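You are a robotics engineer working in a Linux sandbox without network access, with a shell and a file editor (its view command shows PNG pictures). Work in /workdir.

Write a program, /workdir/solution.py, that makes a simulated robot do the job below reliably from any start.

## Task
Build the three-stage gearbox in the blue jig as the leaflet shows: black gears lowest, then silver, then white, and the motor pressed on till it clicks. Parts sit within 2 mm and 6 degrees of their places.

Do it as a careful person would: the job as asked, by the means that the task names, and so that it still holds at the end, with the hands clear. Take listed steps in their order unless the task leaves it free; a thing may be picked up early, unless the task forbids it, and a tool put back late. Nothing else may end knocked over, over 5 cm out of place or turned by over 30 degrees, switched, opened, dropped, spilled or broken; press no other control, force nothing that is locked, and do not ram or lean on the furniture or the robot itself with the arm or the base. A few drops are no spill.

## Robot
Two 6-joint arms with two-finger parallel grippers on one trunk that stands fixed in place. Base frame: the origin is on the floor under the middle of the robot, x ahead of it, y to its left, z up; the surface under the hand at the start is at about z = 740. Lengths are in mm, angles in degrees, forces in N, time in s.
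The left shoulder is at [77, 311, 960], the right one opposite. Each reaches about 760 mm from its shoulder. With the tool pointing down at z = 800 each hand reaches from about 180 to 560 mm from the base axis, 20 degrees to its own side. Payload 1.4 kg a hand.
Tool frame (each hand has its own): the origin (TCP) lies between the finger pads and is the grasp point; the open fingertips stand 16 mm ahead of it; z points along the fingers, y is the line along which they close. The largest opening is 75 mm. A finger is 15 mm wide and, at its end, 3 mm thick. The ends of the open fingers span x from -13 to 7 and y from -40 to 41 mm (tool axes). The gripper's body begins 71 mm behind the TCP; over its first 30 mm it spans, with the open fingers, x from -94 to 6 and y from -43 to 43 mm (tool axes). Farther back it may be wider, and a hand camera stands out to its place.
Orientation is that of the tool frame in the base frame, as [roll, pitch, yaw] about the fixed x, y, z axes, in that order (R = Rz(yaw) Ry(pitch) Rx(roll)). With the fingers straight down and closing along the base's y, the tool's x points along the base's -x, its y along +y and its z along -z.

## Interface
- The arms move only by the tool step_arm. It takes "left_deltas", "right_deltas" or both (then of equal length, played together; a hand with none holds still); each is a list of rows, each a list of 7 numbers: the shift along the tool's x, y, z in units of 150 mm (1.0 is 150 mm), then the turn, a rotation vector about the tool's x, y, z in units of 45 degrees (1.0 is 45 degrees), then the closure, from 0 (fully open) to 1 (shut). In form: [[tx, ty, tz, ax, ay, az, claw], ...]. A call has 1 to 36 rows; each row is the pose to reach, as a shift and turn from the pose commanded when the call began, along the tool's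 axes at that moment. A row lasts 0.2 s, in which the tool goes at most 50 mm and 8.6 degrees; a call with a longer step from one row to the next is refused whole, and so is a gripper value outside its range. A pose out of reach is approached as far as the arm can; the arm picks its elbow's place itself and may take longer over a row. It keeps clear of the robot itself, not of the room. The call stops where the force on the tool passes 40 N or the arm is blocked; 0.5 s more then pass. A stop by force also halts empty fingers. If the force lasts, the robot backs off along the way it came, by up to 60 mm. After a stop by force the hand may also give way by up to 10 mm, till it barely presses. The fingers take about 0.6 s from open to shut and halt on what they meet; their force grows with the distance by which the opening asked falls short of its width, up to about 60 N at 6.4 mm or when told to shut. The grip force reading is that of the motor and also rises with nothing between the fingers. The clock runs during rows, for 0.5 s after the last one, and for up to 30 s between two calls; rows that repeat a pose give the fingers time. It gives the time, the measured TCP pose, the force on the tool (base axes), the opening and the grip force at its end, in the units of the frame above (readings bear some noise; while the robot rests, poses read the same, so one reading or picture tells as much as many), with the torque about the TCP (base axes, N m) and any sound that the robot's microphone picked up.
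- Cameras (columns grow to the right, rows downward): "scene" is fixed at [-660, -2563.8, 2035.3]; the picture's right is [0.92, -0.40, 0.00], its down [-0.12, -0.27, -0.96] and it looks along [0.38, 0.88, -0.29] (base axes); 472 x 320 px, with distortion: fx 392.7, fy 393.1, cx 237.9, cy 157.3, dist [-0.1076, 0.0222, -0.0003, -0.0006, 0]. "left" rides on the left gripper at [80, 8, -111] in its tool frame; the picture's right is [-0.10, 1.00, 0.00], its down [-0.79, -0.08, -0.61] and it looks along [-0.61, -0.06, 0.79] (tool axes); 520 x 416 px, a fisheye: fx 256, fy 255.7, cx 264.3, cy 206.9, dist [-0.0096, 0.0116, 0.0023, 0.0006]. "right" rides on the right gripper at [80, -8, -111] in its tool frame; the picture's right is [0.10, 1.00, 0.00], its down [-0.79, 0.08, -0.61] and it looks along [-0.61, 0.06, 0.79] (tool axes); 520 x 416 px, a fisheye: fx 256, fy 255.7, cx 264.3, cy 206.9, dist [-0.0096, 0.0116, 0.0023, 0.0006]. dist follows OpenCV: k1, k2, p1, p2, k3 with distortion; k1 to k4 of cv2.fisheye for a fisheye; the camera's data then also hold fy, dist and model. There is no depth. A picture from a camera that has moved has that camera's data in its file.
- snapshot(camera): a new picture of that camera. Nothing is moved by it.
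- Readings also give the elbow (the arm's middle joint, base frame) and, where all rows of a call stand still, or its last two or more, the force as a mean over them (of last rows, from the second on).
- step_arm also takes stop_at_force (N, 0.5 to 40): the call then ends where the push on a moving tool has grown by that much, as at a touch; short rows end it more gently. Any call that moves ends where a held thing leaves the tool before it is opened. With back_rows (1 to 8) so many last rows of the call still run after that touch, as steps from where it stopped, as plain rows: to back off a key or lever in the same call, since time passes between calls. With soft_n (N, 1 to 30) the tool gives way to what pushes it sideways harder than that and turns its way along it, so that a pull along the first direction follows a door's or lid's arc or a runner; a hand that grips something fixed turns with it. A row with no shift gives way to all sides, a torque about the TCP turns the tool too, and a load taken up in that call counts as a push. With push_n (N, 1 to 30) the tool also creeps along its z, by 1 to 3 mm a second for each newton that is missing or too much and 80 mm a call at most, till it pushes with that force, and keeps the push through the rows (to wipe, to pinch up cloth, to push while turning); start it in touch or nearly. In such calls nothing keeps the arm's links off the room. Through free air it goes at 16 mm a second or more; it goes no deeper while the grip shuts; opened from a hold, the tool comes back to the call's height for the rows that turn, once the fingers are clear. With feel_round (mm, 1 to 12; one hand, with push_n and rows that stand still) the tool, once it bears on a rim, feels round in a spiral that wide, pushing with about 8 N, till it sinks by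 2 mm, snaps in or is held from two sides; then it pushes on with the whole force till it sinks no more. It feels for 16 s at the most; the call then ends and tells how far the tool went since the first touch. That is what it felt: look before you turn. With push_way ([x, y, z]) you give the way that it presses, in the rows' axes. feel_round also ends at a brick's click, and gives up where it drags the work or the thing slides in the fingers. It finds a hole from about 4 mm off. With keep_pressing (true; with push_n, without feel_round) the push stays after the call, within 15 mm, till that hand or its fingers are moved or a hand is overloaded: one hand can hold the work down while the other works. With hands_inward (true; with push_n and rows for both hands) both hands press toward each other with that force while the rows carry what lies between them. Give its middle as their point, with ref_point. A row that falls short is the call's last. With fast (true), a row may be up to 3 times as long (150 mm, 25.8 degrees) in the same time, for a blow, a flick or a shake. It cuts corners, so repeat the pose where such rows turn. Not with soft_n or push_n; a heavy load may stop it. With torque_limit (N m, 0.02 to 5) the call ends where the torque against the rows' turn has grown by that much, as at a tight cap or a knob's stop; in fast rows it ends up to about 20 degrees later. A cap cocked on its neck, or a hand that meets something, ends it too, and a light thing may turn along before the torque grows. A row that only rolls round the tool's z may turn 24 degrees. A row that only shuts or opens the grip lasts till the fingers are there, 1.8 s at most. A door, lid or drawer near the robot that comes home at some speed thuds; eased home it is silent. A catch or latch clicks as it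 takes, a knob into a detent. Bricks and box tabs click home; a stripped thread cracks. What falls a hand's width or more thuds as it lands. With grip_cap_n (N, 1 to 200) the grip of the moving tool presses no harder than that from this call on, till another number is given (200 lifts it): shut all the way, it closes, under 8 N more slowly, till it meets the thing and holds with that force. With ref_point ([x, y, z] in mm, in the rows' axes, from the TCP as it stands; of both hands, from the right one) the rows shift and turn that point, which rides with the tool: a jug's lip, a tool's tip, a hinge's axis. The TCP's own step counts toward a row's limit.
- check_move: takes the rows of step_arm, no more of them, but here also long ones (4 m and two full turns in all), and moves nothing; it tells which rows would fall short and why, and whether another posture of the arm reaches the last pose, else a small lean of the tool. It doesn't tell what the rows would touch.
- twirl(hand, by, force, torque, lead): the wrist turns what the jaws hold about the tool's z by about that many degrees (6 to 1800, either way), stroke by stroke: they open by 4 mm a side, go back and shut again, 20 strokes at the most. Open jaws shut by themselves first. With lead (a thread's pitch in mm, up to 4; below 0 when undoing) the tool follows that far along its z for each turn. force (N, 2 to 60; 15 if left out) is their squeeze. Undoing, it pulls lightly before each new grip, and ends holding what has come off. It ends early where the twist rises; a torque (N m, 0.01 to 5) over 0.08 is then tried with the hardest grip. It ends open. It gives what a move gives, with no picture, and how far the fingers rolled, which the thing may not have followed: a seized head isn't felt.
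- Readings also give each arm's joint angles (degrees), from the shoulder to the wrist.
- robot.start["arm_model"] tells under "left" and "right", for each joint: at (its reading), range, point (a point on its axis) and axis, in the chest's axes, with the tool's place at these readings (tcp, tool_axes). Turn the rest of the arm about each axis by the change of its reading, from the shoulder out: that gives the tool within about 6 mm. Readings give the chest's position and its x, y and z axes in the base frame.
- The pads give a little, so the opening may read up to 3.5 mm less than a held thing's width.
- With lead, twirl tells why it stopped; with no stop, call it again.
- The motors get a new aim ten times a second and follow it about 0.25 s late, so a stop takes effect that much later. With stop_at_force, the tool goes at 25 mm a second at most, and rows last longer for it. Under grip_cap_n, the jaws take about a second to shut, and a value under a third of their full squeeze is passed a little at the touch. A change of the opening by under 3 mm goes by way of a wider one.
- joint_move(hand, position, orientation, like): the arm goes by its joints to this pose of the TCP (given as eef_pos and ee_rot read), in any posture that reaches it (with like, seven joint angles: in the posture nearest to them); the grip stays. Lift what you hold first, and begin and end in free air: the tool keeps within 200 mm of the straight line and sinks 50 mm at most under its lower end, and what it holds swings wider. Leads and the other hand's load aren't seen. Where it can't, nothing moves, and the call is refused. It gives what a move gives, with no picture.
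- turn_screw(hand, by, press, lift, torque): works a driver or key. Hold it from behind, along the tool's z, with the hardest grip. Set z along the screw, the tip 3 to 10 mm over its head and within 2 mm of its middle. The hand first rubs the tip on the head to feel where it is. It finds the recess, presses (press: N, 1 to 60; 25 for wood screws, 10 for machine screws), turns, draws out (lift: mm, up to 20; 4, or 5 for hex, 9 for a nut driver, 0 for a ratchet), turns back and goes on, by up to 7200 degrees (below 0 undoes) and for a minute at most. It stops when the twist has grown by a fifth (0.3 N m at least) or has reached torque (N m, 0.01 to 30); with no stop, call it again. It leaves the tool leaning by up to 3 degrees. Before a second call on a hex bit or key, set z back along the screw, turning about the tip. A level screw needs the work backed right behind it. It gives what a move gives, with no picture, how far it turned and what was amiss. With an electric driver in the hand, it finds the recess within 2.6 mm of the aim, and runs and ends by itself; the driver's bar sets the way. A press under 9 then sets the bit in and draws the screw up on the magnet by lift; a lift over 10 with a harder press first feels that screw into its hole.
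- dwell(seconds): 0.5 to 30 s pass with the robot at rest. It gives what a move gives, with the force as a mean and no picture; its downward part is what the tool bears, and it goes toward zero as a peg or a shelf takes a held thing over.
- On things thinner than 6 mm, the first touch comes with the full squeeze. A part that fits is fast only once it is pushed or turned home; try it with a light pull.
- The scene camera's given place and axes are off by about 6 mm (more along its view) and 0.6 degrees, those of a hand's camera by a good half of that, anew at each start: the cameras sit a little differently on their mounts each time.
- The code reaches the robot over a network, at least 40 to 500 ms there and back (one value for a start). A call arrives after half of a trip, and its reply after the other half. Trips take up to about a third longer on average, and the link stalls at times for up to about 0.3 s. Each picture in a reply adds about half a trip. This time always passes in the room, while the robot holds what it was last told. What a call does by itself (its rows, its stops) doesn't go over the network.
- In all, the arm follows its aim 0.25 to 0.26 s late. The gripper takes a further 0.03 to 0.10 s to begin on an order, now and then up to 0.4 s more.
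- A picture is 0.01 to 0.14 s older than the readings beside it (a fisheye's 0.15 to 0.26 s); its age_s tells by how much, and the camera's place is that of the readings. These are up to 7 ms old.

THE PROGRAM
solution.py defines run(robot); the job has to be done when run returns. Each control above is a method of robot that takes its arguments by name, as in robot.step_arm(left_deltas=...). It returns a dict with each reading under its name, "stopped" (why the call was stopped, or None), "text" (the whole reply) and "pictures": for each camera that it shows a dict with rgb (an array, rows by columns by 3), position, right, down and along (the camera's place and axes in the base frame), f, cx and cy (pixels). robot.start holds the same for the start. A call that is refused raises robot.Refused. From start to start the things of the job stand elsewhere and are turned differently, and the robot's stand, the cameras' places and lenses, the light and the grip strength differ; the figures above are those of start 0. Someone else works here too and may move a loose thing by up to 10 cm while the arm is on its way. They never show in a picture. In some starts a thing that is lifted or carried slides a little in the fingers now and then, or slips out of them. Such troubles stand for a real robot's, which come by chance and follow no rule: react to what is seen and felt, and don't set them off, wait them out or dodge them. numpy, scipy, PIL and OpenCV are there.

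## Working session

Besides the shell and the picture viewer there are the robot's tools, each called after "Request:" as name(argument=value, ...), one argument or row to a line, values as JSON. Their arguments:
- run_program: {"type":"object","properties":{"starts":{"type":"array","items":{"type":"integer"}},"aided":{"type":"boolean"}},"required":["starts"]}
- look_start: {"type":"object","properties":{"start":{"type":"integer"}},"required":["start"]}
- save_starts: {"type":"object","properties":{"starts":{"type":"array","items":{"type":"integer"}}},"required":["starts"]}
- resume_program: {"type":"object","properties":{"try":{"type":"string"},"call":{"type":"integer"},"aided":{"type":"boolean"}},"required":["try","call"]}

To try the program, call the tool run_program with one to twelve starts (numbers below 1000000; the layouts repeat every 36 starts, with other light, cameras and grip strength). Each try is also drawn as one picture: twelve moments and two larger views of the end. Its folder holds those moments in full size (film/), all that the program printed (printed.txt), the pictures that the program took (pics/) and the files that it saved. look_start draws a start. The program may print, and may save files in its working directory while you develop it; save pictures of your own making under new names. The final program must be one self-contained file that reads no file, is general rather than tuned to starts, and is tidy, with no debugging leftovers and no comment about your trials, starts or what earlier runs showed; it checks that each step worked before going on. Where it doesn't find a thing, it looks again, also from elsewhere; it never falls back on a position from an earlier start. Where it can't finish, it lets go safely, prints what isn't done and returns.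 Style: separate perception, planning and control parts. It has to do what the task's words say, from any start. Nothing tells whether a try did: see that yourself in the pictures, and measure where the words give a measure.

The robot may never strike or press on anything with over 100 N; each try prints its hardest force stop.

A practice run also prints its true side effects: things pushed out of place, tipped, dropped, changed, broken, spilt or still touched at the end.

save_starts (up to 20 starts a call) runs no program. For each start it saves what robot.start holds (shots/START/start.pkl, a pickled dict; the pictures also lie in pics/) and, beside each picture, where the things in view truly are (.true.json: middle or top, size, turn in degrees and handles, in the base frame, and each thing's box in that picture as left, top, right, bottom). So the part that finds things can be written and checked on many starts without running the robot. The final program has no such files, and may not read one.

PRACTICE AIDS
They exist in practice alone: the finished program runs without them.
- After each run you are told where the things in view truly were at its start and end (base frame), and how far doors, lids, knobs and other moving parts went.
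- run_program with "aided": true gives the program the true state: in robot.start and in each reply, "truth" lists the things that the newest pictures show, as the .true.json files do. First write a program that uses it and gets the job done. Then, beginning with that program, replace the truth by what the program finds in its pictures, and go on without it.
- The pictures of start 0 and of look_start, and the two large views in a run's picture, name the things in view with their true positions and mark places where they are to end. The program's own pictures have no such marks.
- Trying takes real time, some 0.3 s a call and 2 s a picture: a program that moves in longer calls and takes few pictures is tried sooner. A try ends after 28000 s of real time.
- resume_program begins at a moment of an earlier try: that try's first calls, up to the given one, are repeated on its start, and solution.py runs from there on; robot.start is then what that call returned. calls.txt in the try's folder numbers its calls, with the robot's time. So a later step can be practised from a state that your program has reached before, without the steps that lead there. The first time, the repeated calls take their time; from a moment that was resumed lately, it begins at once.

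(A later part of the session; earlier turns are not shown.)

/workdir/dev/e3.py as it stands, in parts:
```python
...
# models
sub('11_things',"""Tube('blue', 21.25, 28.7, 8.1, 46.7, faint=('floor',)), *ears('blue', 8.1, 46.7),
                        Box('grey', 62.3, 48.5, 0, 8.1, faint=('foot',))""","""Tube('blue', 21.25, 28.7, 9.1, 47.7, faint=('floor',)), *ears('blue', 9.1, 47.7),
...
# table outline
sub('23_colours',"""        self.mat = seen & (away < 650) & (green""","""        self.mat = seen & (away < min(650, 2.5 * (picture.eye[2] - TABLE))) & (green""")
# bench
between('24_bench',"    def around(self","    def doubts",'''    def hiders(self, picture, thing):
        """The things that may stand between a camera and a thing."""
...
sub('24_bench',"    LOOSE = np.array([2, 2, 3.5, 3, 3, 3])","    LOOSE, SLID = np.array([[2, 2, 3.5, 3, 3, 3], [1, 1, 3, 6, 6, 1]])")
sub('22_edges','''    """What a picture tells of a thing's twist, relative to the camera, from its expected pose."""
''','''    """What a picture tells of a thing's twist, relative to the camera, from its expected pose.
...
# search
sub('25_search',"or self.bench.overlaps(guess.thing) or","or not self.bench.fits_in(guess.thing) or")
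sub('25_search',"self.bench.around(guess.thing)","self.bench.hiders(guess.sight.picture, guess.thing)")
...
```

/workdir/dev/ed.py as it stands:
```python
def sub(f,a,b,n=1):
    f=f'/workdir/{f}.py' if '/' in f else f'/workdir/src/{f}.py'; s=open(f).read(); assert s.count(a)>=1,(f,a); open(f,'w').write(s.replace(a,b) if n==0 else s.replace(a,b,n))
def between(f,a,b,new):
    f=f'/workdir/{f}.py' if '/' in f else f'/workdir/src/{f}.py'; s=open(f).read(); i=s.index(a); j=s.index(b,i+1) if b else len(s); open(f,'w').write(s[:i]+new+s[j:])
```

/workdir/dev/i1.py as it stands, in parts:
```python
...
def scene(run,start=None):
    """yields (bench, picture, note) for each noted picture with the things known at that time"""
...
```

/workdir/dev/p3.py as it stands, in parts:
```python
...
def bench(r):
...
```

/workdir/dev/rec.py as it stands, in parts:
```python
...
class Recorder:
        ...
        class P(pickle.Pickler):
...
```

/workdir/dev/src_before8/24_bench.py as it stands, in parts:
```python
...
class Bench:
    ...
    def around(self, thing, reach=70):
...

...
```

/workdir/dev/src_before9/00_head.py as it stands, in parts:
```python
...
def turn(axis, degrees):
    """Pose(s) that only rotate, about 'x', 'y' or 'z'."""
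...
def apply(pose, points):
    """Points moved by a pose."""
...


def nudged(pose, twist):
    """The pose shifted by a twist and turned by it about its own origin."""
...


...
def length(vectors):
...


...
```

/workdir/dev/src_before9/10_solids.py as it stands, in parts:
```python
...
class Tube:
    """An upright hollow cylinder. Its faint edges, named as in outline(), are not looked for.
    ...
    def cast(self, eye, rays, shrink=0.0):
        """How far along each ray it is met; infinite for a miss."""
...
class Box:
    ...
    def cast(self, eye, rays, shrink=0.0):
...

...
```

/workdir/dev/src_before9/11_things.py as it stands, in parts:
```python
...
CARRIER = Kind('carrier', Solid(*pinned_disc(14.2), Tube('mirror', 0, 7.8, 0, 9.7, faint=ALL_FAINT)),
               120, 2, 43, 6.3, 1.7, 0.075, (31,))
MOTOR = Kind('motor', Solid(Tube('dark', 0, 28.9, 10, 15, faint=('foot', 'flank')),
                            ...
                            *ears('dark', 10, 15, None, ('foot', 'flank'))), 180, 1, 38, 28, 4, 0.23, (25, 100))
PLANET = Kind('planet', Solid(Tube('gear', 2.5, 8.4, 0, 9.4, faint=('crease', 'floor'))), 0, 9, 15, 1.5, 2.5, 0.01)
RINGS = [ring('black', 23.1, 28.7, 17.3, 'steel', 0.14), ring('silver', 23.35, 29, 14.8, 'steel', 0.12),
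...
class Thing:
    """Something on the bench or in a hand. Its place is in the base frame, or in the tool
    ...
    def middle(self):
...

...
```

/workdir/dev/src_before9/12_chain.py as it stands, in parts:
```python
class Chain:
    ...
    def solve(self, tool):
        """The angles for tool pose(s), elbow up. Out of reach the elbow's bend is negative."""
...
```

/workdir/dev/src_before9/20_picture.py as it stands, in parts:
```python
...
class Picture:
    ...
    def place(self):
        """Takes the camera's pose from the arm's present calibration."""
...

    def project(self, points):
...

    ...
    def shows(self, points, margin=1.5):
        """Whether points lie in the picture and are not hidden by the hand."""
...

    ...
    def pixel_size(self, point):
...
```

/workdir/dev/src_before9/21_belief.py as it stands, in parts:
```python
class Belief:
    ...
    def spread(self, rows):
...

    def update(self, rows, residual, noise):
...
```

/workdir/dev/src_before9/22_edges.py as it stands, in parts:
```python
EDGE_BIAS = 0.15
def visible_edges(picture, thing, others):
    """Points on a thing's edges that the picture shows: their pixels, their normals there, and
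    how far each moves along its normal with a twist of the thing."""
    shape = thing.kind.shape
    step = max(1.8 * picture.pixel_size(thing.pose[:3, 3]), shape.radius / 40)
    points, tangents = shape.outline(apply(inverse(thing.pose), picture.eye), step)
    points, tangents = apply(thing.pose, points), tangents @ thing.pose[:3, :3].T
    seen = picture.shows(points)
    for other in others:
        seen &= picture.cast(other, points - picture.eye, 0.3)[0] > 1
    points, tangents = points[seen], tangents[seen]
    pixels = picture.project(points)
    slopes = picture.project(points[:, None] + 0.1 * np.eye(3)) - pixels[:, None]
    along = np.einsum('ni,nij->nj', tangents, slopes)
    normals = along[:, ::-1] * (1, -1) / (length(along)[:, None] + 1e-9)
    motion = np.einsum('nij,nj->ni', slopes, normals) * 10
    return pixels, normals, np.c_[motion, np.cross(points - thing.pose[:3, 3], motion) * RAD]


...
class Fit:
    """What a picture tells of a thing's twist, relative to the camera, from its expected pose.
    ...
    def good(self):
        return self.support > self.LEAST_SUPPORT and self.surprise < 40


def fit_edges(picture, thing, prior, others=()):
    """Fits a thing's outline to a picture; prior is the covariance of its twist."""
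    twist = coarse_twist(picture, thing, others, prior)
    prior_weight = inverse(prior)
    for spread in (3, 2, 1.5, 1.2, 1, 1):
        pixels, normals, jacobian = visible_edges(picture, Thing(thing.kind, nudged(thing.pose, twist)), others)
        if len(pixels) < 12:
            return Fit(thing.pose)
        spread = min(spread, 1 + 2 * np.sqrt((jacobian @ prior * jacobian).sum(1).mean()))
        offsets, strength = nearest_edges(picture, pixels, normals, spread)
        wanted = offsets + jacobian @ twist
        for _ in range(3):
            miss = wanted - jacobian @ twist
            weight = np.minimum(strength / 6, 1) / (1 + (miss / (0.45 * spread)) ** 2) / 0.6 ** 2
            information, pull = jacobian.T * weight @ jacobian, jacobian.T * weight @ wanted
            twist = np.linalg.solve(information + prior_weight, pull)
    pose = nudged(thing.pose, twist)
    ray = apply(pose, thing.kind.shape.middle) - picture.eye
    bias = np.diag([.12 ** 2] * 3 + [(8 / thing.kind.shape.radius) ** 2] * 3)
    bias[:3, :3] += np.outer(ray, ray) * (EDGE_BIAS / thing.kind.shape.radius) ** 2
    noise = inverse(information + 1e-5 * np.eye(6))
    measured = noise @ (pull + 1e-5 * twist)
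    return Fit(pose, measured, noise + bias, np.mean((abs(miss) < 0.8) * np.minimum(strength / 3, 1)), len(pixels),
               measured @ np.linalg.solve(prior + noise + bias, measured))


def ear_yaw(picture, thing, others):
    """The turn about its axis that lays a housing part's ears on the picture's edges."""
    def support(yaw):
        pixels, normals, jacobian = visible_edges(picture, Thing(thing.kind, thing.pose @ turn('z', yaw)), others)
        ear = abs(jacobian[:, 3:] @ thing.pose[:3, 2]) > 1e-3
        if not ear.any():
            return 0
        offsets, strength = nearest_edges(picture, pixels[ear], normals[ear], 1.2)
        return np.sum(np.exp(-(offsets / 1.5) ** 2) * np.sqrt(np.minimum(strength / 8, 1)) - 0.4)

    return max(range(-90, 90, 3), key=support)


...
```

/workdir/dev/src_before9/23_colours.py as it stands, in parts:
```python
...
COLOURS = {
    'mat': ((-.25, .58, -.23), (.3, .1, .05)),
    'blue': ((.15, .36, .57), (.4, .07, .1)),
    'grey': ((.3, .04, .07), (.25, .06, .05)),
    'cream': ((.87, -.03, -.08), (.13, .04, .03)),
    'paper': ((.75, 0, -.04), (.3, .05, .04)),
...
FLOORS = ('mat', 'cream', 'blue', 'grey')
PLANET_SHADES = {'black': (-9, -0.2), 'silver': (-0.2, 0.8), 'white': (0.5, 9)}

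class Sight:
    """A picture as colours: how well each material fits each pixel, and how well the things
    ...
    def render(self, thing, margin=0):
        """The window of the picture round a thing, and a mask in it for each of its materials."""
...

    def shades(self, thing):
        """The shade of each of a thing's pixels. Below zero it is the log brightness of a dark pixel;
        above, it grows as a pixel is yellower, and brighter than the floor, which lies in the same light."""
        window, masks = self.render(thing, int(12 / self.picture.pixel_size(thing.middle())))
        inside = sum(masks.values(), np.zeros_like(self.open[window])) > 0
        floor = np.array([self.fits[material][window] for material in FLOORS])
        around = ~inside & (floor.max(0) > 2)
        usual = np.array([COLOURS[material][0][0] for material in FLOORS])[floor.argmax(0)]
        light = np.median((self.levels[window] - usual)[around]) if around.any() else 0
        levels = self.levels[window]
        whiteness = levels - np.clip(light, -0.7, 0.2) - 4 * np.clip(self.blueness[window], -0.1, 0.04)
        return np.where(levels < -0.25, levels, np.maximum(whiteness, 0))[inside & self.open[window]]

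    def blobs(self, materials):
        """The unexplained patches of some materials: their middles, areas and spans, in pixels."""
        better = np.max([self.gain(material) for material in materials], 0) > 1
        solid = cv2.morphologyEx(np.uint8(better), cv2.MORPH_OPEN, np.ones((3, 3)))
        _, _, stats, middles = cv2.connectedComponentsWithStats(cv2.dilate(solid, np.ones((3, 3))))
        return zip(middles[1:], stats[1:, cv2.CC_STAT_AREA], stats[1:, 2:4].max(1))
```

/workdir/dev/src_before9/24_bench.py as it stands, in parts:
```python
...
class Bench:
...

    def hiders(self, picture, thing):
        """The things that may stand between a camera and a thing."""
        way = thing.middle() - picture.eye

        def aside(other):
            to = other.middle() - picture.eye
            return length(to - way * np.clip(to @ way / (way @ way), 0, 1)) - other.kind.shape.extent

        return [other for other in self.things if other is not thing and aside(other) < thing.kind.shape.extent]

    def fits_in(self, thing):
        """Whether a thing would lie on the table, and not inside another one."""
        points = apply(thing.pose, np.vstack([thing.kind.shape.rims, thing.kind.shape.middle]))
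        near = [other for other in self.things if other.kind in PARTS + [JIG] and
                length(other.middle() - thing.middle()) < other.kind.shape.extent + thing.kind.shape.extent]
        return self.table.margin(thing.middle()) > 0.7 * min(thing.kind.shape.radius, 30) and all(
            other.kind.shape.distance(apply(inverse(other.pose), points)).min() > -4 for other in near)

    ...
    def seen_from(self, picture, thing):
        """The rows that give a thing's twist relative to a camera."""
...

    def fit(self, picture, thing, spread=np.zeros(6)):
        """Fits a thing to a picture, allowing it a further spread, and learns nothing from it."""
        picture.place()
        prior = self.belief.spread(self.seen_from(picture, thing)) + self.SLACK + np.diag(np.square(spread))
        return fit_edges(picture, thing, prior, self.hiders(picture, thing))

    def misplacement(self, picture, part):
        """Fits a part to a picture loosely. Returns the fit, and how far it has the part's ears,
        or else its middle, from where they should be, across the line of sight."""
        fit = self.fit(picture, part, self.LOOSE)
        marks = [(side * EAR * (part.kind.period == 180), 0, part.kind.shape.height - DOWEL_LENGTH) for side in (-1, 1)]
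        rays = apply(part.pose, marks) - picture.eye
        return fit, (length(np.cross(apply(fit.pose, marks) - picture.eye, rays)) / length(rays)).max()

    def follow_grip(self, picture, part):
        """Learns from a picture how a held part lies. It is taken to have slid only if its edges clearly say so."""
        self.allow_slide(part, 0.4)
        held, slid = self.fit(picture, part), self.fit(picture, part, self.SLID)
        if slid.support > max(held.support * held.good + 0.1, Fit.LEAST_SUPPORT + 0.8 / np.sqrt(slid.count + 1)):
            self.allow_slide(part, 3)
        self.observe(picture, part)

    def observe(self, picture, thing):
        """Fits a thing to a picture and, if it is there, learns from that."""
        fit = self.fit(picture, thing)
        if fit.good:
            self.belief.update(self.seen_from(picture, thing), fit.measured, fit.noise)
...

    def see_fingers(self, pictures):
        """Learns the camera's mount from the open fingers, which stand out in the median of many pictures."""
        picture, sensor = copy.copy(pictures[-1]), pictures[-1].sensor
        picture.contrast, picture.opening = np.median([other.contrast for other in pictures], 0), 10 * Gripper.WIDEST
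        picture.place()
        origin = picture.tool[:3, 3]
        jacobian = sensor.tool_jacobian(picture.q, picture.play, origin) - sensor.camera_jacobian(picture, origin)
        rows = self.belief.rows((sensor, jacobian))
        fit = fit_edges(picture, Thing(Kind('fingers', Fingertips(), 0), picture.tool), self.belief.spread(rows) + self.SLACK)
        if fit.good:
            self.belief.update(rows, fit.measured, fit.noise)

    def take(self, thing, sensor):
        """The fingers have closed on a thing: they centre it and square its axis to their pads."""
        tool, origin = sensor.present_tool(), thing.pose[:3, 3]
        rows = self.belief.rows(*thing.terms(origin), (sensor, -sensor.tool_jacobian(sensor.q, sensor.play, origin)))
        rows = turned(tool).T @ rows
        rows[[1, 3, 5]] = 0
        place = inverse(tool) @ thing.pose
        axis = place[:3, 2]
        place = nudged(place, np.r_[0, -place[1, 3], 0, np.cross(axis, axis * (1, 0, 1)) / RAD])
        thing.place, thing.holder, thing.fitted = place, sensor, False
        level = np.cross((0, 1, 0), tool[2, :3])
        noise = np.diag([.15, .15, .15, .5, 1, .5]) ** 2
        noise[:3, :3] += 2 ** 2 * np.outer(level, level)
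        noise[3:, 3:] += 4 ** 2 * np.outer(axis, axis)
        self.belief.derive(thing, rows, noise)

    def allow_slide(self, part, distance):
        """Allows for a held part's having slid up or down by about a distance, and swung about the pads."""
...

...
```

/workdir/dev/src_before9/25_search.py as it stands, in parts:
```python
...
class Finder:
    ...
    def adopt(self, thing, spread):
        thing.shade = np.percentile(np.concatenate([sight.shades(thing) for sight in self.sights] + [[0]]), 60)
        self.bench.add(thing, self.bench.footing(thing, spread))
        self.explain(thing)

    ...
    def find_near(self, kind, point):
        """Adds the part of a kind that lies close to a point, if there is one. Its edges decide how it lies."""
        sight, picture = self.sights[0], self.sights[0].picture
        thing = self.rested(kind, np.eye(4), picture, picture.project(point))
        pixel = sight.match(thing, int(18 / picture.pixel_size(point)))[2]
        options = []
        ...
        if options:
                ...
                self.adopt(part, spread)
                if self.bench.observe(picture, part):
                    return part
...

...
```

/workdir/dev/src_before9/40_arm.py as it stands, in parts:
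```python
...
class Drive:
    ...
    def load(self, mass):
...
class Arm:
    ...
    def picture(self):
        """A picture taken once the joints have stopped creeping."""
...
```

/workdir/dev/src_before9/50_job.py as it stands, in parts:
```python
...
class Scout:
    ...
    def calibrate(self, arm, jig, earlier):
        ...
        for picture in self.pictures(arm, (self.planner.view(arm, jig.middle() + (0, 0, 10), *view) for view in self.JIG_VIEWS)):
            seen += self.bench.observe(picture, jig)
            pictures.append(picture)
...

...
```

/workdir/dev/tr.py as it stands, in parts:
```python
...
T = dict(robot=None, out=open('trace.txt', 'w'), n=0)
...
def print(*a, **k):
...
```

View /workdir/view/a.png

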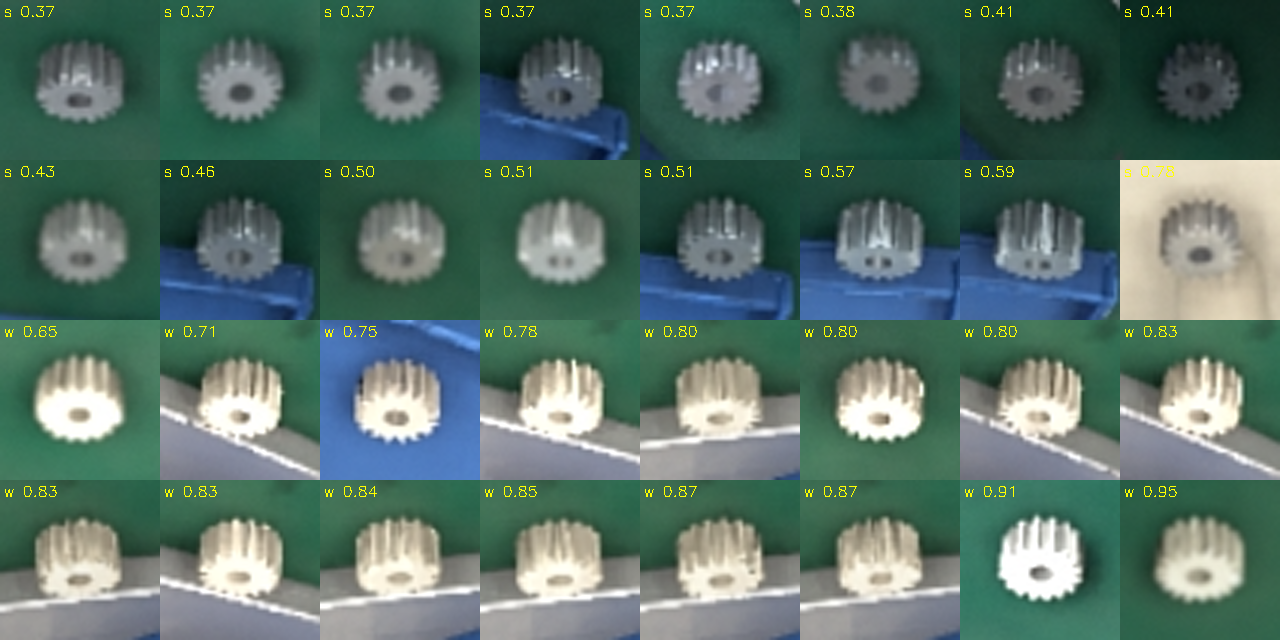

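```bash
cd /workdir/dev; cat > r3.py <<'E'
from i1 import *
cv2.setNumThreads(1)
def feats(s,t):
    p=s.picture
    pts=apply(t.pose,np.vstack([turn('z',range(0,360,15))[:,:3,0]*r+(0,0,9.4) for r in (4,5.2)])); uv=np.round(p.project(pts)).astype(int); ok=p.shows(pts,0); uv=uv[ok]
    if len(uv)<5: return None
    lv=np.float32(s.levels[uv[:,1],uv[:,0]]); bl=np.float32(s.blueness[uv[:,1],uv[:,0]]); raw=p.rgb[uv[:,1],uv[:,0]].max(1)
    window,masks=s.render(t,int(12/p.pixel_size(t.middle()))); inside=sum(masks.values())>0
    floor=np.array([s.fits[m][window] for m in FLOORS]); around=~inside&(floor.max(0)>2); usual=np.array([COLOURS[m][0][0] for m in FLOORS])[floor.argmax(0)]
    light=np.median((s.levels[window]-usual)[around]) if around.any() else 0
    return [np.median(lv),np.median(bl),np.median(raw),light,np.percentile(s.shades(t),60),np.percentile(s.shades(t),80),np.median(np.float32(s.blueness[window])[inside]),np.median(floor.argmax(0)[around]) if around.any() else -1]
def go(run):
    out=[]
    try: S=list(scene(run))
    except Exception as e: return out
    for n,make in S:
        if n['tag'] not in('inspect','pick') or not n['things'] or n['things'][-1][0]!='planet' or n['fits'][-1][0]<.5: continue
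        b,p=make(); t=Thing(PLANET,n['things'][-1][1])
        us=[u for u in p.truth or [] if 'planet gear' in u['name']]
        if not us: continue
        u=min(us,key=lambda u:length(t.middle()-u['centre']))
        if length(t.middle()-u['centre'])>9: continue
        f=feats(Sight(p),t)
        if f: out.append((run,n['tag'],u['name'][0],f))
    return out
if __name__=='__main__':
    from multiprocessing import Pool
    runs=[os.path.basename(r) for r in sorted(glob.glob('/workdir/runs/02[5-7]_start*'))]
    with Pool(2) as P: R=sum(P.map(go,runs,1),[])
    pickle.dump(R,open('r3.pkl','wb'))
E
python3 r3.py; cat > r4.py <<'E'
import pickle,numpy as np
np.set_printoptions(precision=2,suppress=True,linewidth=200)
R=pickle.load(open('r3.pkl','rb'))
for tag in('inspect','pick'):
  F={c:np.array([r[3] for r in R if r[2]==c and r[1]==tag],float) for c in 'bsw'}
  for nm,f in dict(old=lambda x:x[:,4],p80=lambda x:x[:,5],top=lambda x:x[:,0],toprel=lambda x:x[:,0]-np.clip(x[:,3],-.7,.2),toprel_b=lambda x:x[:,0]-np.clip(x[:,3],-.7,.2)-4*np.clip(x[:,1],-.1,.04),half_b=lambda x:x[:,0]-.6*np.clip(x[:,3],-.9,.2)-4*np.clip(x[:,6],-.1,.04),half_b2=lambda x:x[:,0]-.6*np.clip(x[:,3],-.9,.2)-2*np.clip(x[:,6],-.1,.04),blue=lambda x:-x[:,6]).items():
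    print(tag,nm,'b',np.sort(f(F['b']))[-2:],'s',np.sort(f(F['s']))[:2],np.median(f(F['s'])).round(2),np.sort(f(F['s']))[-4:],'w',np.sort(f(F['w']))[:4],np.median(f(F['w'])).round(2))
E
python3 r4.py
```

```text
inspect old b [-0.65 -0.64] s [0.07 0.08] 0.31 [0.51 0.57 0.59 0.78] w [0.65 0.71 0.75 0.78] 1.07
inspect p80 b [-0.34  0.  ] s [0.12 0.19] 0.38 [0.6  0.71 0.73 0.85] w [0.72 0.78 0.84 0.86] 1.12
inspect top b [-0.32 -0.12] s [0.18 0.25] 0.45 [0.77 0.77 0.82 0.84] w [0.57 0.59 0.59 0.61] 0.91
inspect toprel b [-0.48 -0.32] s [0.2  0.24] 0.41 [0.64 0.65 0.67 0.71] w [0.66 0.7  0.78 0.79] 0.91
inspect toprel_b b [-0.57 -0.44] s [0.07 0.08] 0.37 [0.58 0.61 0.66 0.82] w [0.58 0.66 0.73 0.76] 1.13
inspect half_b b [-0.56 -0.39] s [0.1 0.1] 0.41 [0.66 0.81 0.82 0.83] w [0.91 0.94 0.97 0.99] 1.2
inspect half_b2 b [-0.49 -0.31] s [0.15 0.18] 0.41 [0.67 0.77 0.77 0.78] w [0.79 0.83 0.9  0.92] 1.05
inspect blue b [0.02 0.03] s [-0.1  -0.09] -0.0 [0.01 0.02 0.03 0.03] w [0.03 0.04 0.04 0.04] 0.07
pick old b [-0.61 -0.59] s [0.   0.02] 0.28 [0.63 0.64 0.78 0.82] w [0.75 0.76 0.77 0.78] 1.01
pick p80 b [0. 0.] s [0.   0.14] 0.36 [0.77 0.78 0.96 1.19] w [0.81 0.85 0.87 0.87] 1.1
pick top b [-0.01  0.04] s [-0.12 -0.01] 0.41 [0.85 0.88 0.92 0.97] w [0.56 0.61 0.65 0.66] 0.82
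pick toprel b [-0.21 -0.16] s [-0.01  0.06] 0.42 [0.71 0.72 0.76 0.77] w [0.54 0.64 0.67 0.68] 0.86
pick toprel_b b [-0.2 -0.2] s [-0.17 -0.06] 0.33 [0.7  0.73 0.74 0.9 ] w [0.68 0.78 0.8  0.81] 1.09
pick half_b b [-0.24 -0.2 ] s [-0.21 -0.02] 0.33 [0.75 0.85 0.88 1.02] w [0.81 0.88 0.9  0.92] 1.13
pick half_b2 b [-0.21 -0.16] s [-0.13  0.  ] 0.36 [0.77 0.81 0.84 0.93] w [0.68 0.76 0.77 0.8 ] 0.99
pick blue b [0.01 0.04] s [-0.13 -0.08] -0.01 [0.02 0.02 0.04 0.07] w [0.   0.05 0.06 0.06] 0.07
```

```bash
cd /workdir/dev; cat > r4.py <<'E'
import pickle,numpy as np
np.set_printoptions(precision=2,suppress=True,linewidth=200)
R=[r for r in pickle.load(open('r3.pkl','rb')) if r[2]!='b']
X=np.array([r[3] for r in R],float); y=np.array([r[2]=='w' for r in R])*2.-1; ins=np.array([r[1]=='inspect' for r in R])
for cols in ([0,3,6],[0,3,6,2],[0,3,6,4],[0,3,2],[2,6,3]):
    A=np.c_[X[:,cols],np.ones(len(X))]; A[:,:-1]/=A[:,:-1].std(0); w=np.zeros(A.shape[1])
    for _ in range(50):
        p=1/(1+np.exp(y*(A@w))); w+=np.linalg.solve(A.T*(p*(1-p))@A+.05*np.eye(len(w)),A.T@(p*y)-.05*w)
    s=A@w; k=w[:-1]/X[:,cols].std(0); sc=abs(k[0]); print(cols,k/sc,-w[-1]/sc,'s',np.sort(s[(y<0)&ins])[-4:]/sc,'w',np.sort(s[(y>0)&ins])[:4]/sc,'pick',np.sort(s[(y<0)&~ins])[-2:]/sc,np.sort(s[(y>0)&~ins])[:2]/sc,np.median(s[y>0])/sc,np.median(s[y<0])/sc)
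f=X[:,0]-.6*np.clip(X[:,3],-.9,.2)-4*np.clip(X[:,6],-.1,.04)
for i in np.argsort(f):
    if .62<f[i]<1.0 and ins[i]: print(R[i][:3],X[i],round(f[i],2))
E
python3 r4.py
```

```text
[0, 3, 6] [ 1.   -1.44 -8.76] 0.934624222628682 s [-0.35 -0.16 -0.15  0.  ] w [0.06 0.19 0.22 0.23] pick [-0.14  0.05] [0.03 0.18] 0.5472730463794533 -0.5616415958568433
[0, 3, 6, 2] [ 1.   -1.41 -8.97  0.  ] 1.0493552774798725 s [-0.35 -0.17 -0.15 -0.  ] w [0.11 0.24 0.27 0.28] pick [-0.16  0.05] [-0.   0.2] 0.581166489866625 -0.5901795088937992
[0, 3, 6, 4] [ 1.   -1.46 -8.84  0.05] 0.9699250162006388 s [-0.36 -0.17 -0.15  0.  ] w [0.06 0.19 0.23 0.23] pick [-0.13  0.05] [0.04 0.19] 0.5652669067063218 -0.5838727781750063
[0, 3, 2] [ 1.   -1.46  0.  ] 1.16684879074376 s [-0.19 -0.11 -0.07  0.03] w [0.2  0.23 0.23 0.24] pick [-0.02  0.  ] [-0.08  0.05] 0.33861196056615095 -0.36989588333246665
[2, 6, 3] [    1.   -4081.28   -20.99] 312.44807842637226 s [-80.55 -64.32 -59.26 -23.55] w [56.58 66.76 70.62 93.14] pick [12.11 60.96] [-191.2   104.42] 170.17160170280795 -198.4890328299574
('027_start47', 'inspect', 's') [  0.77   0.05 127.     0.13   0.46   0.52   0.02   0.  ] 0.62
('027_start47', 'inspect', 's') [  0.75   0.02 135.     0.1    0.51   0.6    0.01   0.  ] 0.66
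('027_start47', 'inspect', 's') [  0.82   0.01 163.     0.15   0.57   0.71  -0.02   0.  ] 0.81
('027_start47', 'inspect', 's') [  0.84  -0.   153.     0.2    0.59   0.73  -0.03   0.  ] 0.82
('026_start10', 'inspect', 's') [  0.75  -0.03 177.     0.04   0.78   0.85  -0.03   1.  ] 0.83
('027_start52', 'inspect', 'w') [  0.69   0.02 255.     0.03   0.65   0.72  -0.06   0.  ] 0.91
('027_start54', 'inspect', 'w') [  0.76  -0.05 255.     0.06   0.91   0.91  -0.06   0.  ] 0.94
('027_start53', 'inspect', 'w') [  0.84   0.02 255.     0.03   0.78   0.84  -0.04   0.  ] 0.97
('027_start53', 'inspect', 'w') [  0.96  -0.03 255.     0.16   0.75   0.89  -0.03   2.  ] 0.99
```

```bash
cd /workdir/dev; cat > r3.py <<'E'
from i1 import *
cv2.setNumThreads(1)
def feats(s,t):
    p=s.picture
    window,masks=s.render(t,int(12/p.pixel_size(t.middle())))
    if not masks: return None
    inside=sum(masks.values())>0
    floor=np.array([s.fits[m][window] for m in FLOORS]); around=~inside&(floor.max(0)>2); usual=np.array([COLOURS[m][0][0] for m in FLOORS])[floor.argmax(0)]
    light=np.median((s.levels[window]-usual)[around]) if around.any() else 0
    inside&=s.open[window]
    if inside.sum()<10: return None
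    return dict(lv=np.float32(s.levels[window][inside]),bl=np.float32(s.blueness[window][inside]),raw=p.rgb[window][inside],light=light,fl=np.median(floor.argmax(0)[around]) if around.any() else -1)
def go(run):
    out=[]
    try: S=list(scene(run))
    except Exception as e: return out
    for n,make in S:
        if n['tag'] not in('inspect','pick') or not n['things'] or n['things'][-1][0]!='planet' or n['fits'][-1][0]<.5: continue
        b,p=make(); t=Thing(PLANET,n['things'][-1][1])
        us=[u for u in p.truth or [] if 'planet gear' in u['name']]
        if not us: continue
        u=min(us,key=lambda u:length(t.middle()-u['centre']))
        if length(t.middle()-u['centre'])>9: continue
        f=feats(Sight(p),t)
        if f: out.append((run,n['tag'],u['name'][0],f))
    return out
if __name__=='__main__':
    from multiprocessing import Pool
    runs=[os.path.basename(r) for r in sorted(glob.glob('/workdir/runs/02[5-7]_start*'))]
    with Pool(2) as P: R=sum(P.map(go,runs,1),[])
    pickle.dump(R,open('r3.pkl','wb'))
E
python3 r3.py; cat > r4.py <<'E'
import pickle,numpy as np,itertools
np.set_printoptions(precision=2,suppress=True,linewidth=200)
R=pickle.load(open('r3.pkl','rb')); out=[]
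for pc,kl,kb,bonus in itertools.product((50,60,70,80),(.6,.8,1),(4,6,8),(0,.3,.6)):
    def sh(f):
        w=f['lv']-kl*np.clip(f['light'],-.7,.2)-kb*np.clip(np.median(f['bl']),-.1,.04)+bonus*np.mean(f['raw'].max(1)>245)**.5
        return np.percentile(np.where(f['lv']<-.25,f['lv'],np.maximum(w,0)),pc)
    V={c:np.sort([sh(r[3]) for r in R if r[2]==c and r[1]=='inspect']) for c in 'bsw'}; W={c:np.sort([sh(r[3]) for r in R if r[2]==c and r[1]=='pick']) for c in 'bsw'}
    d=np.median(V['w'])-np.median(V['s'])
    out.append(((V['w'][:3].mean()-V['s'][-3:].mean()+W['w'][:3].mean()-W['s'][-3:].mean())/d,(pc,kl,kb,bonus),V['b'][-1:],V['s'][[0,-3,-2,-1]],V['w'][:3],W['s'][-2:],W['w'][:2],np.median(V['s']).round(2),np.median(V['w']).round(2)))
for o in sorted(out,key=lambda o:-o[0])[:10]: print('%.2f'%o[0],*o[1:])
E
python3 r4.py
```

```text
0.52 (50, 1, 6, 0.6) [-0.79] [0.   0.6  0.63 0.78] [0.99 1.   1.  ] [0.73 0.82] [0.88 0.93] 0.21 1.23
0.51 (50, 1, 8, 0.6) [-0.79] [0.   0.64 0.68 0.83] [1.1  1.11 1.11] [0.87 0.9 ] [0.98 0.98] 0.2 1.37
0.51 (50, 1, 6, 0.3) [-0.79] [0.   0.6  0.63 0.78] [0.92 0.97 1.  ] [0.73 0.82] [0.86 0.91] 0.21 1.16
0.49 (50, 0.8, 8, 0.6) [-0.79] [0.   0.67 0.72 0.84] [1.11 1.12 1.12] [0.84 0.94] [0.99 1.02] 0.21 1.37
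0.49 (50, 1, 4, 0.3) [-0.79] [0.   0.55 0.57 0.72] [0.84 0.86 0.9 ] [0.59 0.73] [0.76 0.79] 0.22 1.03
0.49 (50, 0.8, 6, 0.6) [-0.79] [0.   0.63 0.67 0.78] [1.   1.01 1.01] [0.7  0.86] [0.89 0.93] 0.22 1.23
0.49 (50, 1, 8, 0.3) [-0.79] [0.   0.64 0.68 0.83] [0.98 1.09 1.1 ] [0.87 0.9 ] [0.97 0.98] 0.2 1.28
0.49 (60, 1, 8, 0.6) [-0.64] [0.   0.76 0.78 0.88] [1.19 1.22 1.24] [1.01 1.03] [1.05 1.11] 0.3 1.48
0.48 (50, 0.6, 8, 0.6) [-0.79] [0.   0.7  0.76 0.85] [1.12 1.12 1.12] [0.82 0.98] [1.   1.05] 0.22 1.35
0.48 (50, 1, 4, 0.6) [-0.79] [0.   0.55 0.57 0.72] [0.87 0.9  0.9 ] [0.63 0.73] [0.78 0.8 ] 0.22 1.09
```

```bash
cd /workdir/dev; cat > e6.py <<'E'
from ed import *
# ---- colours
sub('23_colours',"'silver': (-0.2, 0.8), 'white': (0.5, 9)}","'silver': (-0.2, 0.88), 'white': (0.7, 9)}")
between('23_colours','    def shades(self, thing):','    def blobs(','''    def shades(self, thing):
        """The shade of each of a thing's pixels. Below zero it is the log brightness of a dark pixel. Above, it
        grows as the thing is yellower, overexposed, and brighter than the floor, which lies in the same light."""
        window, masks = self.render(thing, int(12 / self.picture.pixel_size(thing.middle())))
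        inside = sum(masks.values(), np.zeros_like(self.open[window])) > 0
        floor = np.array([self.fits[material][window] for material in FLOORS])
        around = ~inside & (floor.max(0) > 2)
        inside &= self.open[window]
        if not inside.any():
            return []
        usual = np.array([COLOURS[material][0][0] for material in FLOORS])[floor.argmax(0)]
        light = np.median((self.levels[window] - usual)[around]) if around.any() else 0
        levels, blueness = self.levels[window][inside], np.median(self.blueness[window][inside])
        glare = np.mean(self.picture.rgb[window][inside].max(1) > 245)
        whiteness = levels - np.clip(light, -0.7, 0.2) - 6 * np.clip(blueness, -0.1, 0.04) + 0.6 * np.sqrt(glare)
        return np.where(levels < -0.25, levels, np.maximum(whiteness, 0))

''')
sub('25_search',"np.percentile(np.concatenate([sight.shades(thing) for sight in self.sights] + [[0]]), 60)","np.median(np.concatenate([sight.shades(thing) for sight in self.sights] + [[0]]))")
# ---- edges
sub('22_edges','''    how far each moves along its normal with a twist of the thing."""''','''    how far each moves along its normal with a twist of the thing. No edge shows against a thing of the same kind."""''')
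sub('22_edges','''    seen = picture.shows(points)
    for other in others:
        seen &= picture.cast(other, points - picture.eye, 0.3)[0] > 1
''','''    seen = picture.shows(points)
    if others:
        alike = np.array([False] + [other.kind is thing.kind for other in others])
        hits = np.array([picture.cast(other, points - picture.eye, -1 if same else 0.3)[0] for other, same in zip([thing, *others], alike)])
        seen &= (hits.min(0) > 1) & ~alike[hits.argmin(0)]
''')
sub('22_edges',"[(8 / thing.kind.shape.radius) ** 2] * 3)","[max(8 / radius, 400 / radius ** 2) ** 2] * 3)")
sub('22_edges',"(EDGE_BIAS / thing.kind.shape.radius) ** 2","(EDGE_BIAS / radius) ** 2")
sub('22_edges',"    pose = nudged(thing.pose, twist)\n    ray =","    pose, radius = nudged(thing.pose, twist), thing.kind.shape.radius\n    ray =")
between('22_edges','    return Fit(pose, measured, noise + bias','\n\ndef ear_yaw','''    fit = Fit(pose, measured, noise + bias, np.mean((abs(miss) < 0.8) * np.minimum(strength / 3, 1)), len(pixels))
    fit.surprise = fit.surprise_under(prior)
    return fit
''')
sub('22_edges','''self.surprise < 40
''','''self.surprise < 40

    def surprise_under(self, prior):
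        return self.measured @ np.linalg.solve(prior + self.noise, self.measured)
''')
sub('11_things',"Tube('gear', 2.5, 8.4,","Tube('gear', 2.5, 8.2,")
sub('11_things',"120, 2, 43, 6.3, 1.7,","120, 2, 43, 6.8, 1.6,")
# ---- bench
between('24_bench','    def hiders(','    def fits_in','''    def hiders(self, picture, thing):
        """The things that may stand between a camera and a thing, or close behind a gear."""
        way, reach = thing.middle() - picture.eye, 1.4 if thing.kind is PLANET else 1

        def aside(other):
            to = other.middle() - picture.eye
            return length(to - way * np.clip(to @ way / (way @ way), 0, reach)) - other.kind.shape.extent

        return [other for other in self.things if other is not thing and aside(other) < thing.kind.shape.extent]

''')
between('24_bench','    def fit(self','    def misplacement','''    def prior(self, picture, thing):
        return self.belief.spread(self.seen_from(picture, thing)) + self.SLACK

    def fit(self, picture, thing, spread=np.zeros(6)):
        """Fits a thing to a picture, allowing it a further spread, and learns nothing from it."""
        picture.place()
        return fit_edges(picture, thing, self.prior(picture, thing) + np.diag(np.square(spread)), self.hiders(picture, thing))

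    def learn(self, picture, thing, fit):
        self.belief.update(self.seen_from(picture, thing), fit.measured, fit.noise)
        picture.place()

    def observe(self, picture, thing):
        """Fits a thing to a picture and, if the fit is good, learns from it."""
        fit = self.fit(picture, thing)
        if fit.good:
            self.learn(picture, thing, fit)
        return fit

''')
between('24_bench','    def follow_grip','    def see_fingers','''    def follow_grip(self, picture, part):
        """Learns from a picture how a held part lies. It is taken to have slid only if its edges clearly say so."""
        self.allow_slide(part, 0.4)
        held, slid = self.fit(picture, part), self.fit(picture, part, self.SLID)
        clear = slid.support > max(held.support * held.good - 0.05, Fit.LEAST_SUPPORT + 0.8 / np.sqrt(slid.count + 1))
        if clear and length(slid.measured[:3]) < 0.9 * part.kind.shape.radius and slid.surprise_under(self.prior(picture, part)) > 14:
            self.allow_slide(part, 3)
            self.learn(picture, part, slid)
        elif held.good:
            self.learn(picture, part, held)

''')
sub('24_bench',"noise[:3, :3] += 2 ** 2 * np.outer(level, level)","noise[:3, :3] += np.outer(level, level)")
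sub('25_search',"if self.bench.observe(picture, part):","if self.bench.observe(picture, part).good:")
sub('50_job',"seen += self.bench.observe(picture, jig)","seen += self.bench.observe(picture, jig).good")
E
python3 e6.py; cat n2.py; cat n4.py | head -40
```

```text
from n1 import *
class P(pickle.Pickler):
    def persistent_id(s,o):
        if isinstance(o,Kind): return o.name
class U(pickle.Unpickler):
    def persistent_load(s,i): return KINDS[i]
def cases(pick=lambda kind,k:True):
    f=open('/workdir/dev/held.pkl','rb')
    while f.peek(1):
        run,k,b,p,t,u,r=U(f).load()
        if not pick(t.kind,k): continue
        p.rgb=cv2.imdecode(p.rgb,1); red,green,blue=cv2.split(np.float32(p.rgb)); p.contrast=np.dstack([green-(red+blue)/2,0.6*(blue-red),0.117*(red+green+blue)])
        yield run,k,b,p,t,u,r
if __name__=='__main__':
  f=open('held.pkl','wb')
  for run in sys.argv[1:]:
    for h in holds(run):
        for k,(b,p,t,u,r,n) in enumerate(h):
            if u is None or k>2 and not (run=='027_start52' and p.call+1 in(476,479,480)): continue
            p.truth=p.contrast=None; p.rgb=cv2.imencode('.png',p.rgb)[1]; P(f).dump((run,k,b,p,t,u,r))
from n2 import *
C=[c for c in cases(lambda kind,k:kind is PLANET and k<2) if abs(tilt_of(c[4].pose)-c[5]['tilt'])<3.5][::2]
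for c in C: c[2].belief.reset(c[4],np.diag([1.5,.2,.5,.5,1,1])**2); c[3].rgb=c[3].rgb[...,:1]
print(len(C))
for f in (('crease','floor'),('floor',)):
  for r,h,hole in [(8.4,9.4,2.5),(8,9.4,2.5),(7.7,9.4,2.5),(7.4,9.4,2.5),(7.7,9.9,2.5),(7.7,8.9,2.5),(7.7,9.4,2.2),(7.7,9.4,2.0)]:
    PLANET.shape=Solid(Tube('gear',hole,r,0,h,faint=f)); s={}
    for run,k,b,p,t,u,_ in C: s.setdefault(u['name'][:2],[]).append(b.fit(p,t).support)
    print(f,r,h,hole,{k:np.percentile(v,[10,50]).round(2) for k,v in sorted(s.items())},flush=True)
```

```bash
cd /workdir/dev; cat n1.py; cat n5.py
```

```text
from i1 import *
def holds(run):
    """yields lists of (bench,picture,held thing, truth entry, residual in tool axes) for each hold; the held thing is reset to its place at the take"""
    cur=[]; place=None; last=None
    for n,make in scene(run):
        held=[k for k in n['known'] if k[2]]
        if not held:
            if cur: yield cur
            cur=[]; continue
        b,p=make(); t=next(t for t in b.things if t.holder)
        if not cur: place=t.place.copy()
        t.now=t.place.copy(); t.place=place.copy()
        us=[u for u in p.truth or [] if KN.get(u['name']) is t.kind]
        if not us: cur.append((b,p,t,None,None,n)); continue
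        u=min(us,key=lambda u:length(t.middle()-u['centre']))
        offs=[]
        for o in b.things:
            if o.fitted and o.kind.period==180:
                c=[w for w in p.truth if KN.get(w['name']) is o.kind]
                if c: offs.append(np.r_[np.array(c[0]['centre'][:2])-o.pose[:2,3],0])
        off=np.mean(offs,0) if offs else np.full(3,np.nan)
        mid=apply(t.pose,(0,0,(u['foot_top_z'][1]-u['foot_top_z'][0])/2 if u['tilt']<3 else t.kind.shape.height/2))
        cur.append((b,p,t,u,(np.array(u['centre'])-off-mid),n))
    if cur: yield cur
if __name__=='__main__':
    for run in sys.argv[1:]:
        for h in holds(run):
            s=[]; flag=False
            for b,p,t,u,r,n in h[:3]:
                if u is None: continue
                w=turn('z',heading(p.tool[:3,0]))[:3,:3].T@r
                s.append('%d %s t%.0f/%.0f'%(p.call+1,w.round(1),u['tilt'],tilt_of(t.pose))); flag|=abs(u['tilt']-tilt_of(t.pose))>3.5 or np.nan_to_num(length(w))>3.5
            if flag: print(run[:11],t.kind.name,*s,sep=' | ')
from n2 import *
PLANET.shape=Solid(Tube('gear',2.5,8.1,0,9.4,faint=('crease','floor')))
H={}; last=None
for run,k,b,p,t,u,r in cases(lambda kind,k:kind in SMALL_PARTS):
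    b.belief.reset(t,np.diag([2,.2,.5,.5,1,1])**2); f=b.fit(p,t)
    d=(p.project(apply(f.pose,t.kind.shape.middle))-p.project(t.middle()))*p.pixel_size(t.middle())
    if k==0: last=H.setdefault((run,p.call+1,u['name'][:2]),[])
    last.append((d[1],f.support,u['tilt']-tilt_of(t.pose),d[0]))
for c in('ba','bl','si','wh'):
    v=[h for k,h in H.items() if k[2]==c]
    print(c,len(v),'first',np.percentile([h[0][0] for h in v],[0,10,50,90,100]),'x',np.percentile([h[0][3] for h in v],[0,10,50,90,100]),'second-first',np.percentile([h[1][0]-h[0][0] for h in v if len(h)>1],[0,10,50,90,100]))
for k,h in H.items():
    if abs(h[0][0])>1.5 or np.ptp([x[0] for x in h])>.9 or abs(h[0][2])>3: print(k,['%.1f s%.2f t%.0f'%x[:3] for x in h])
```

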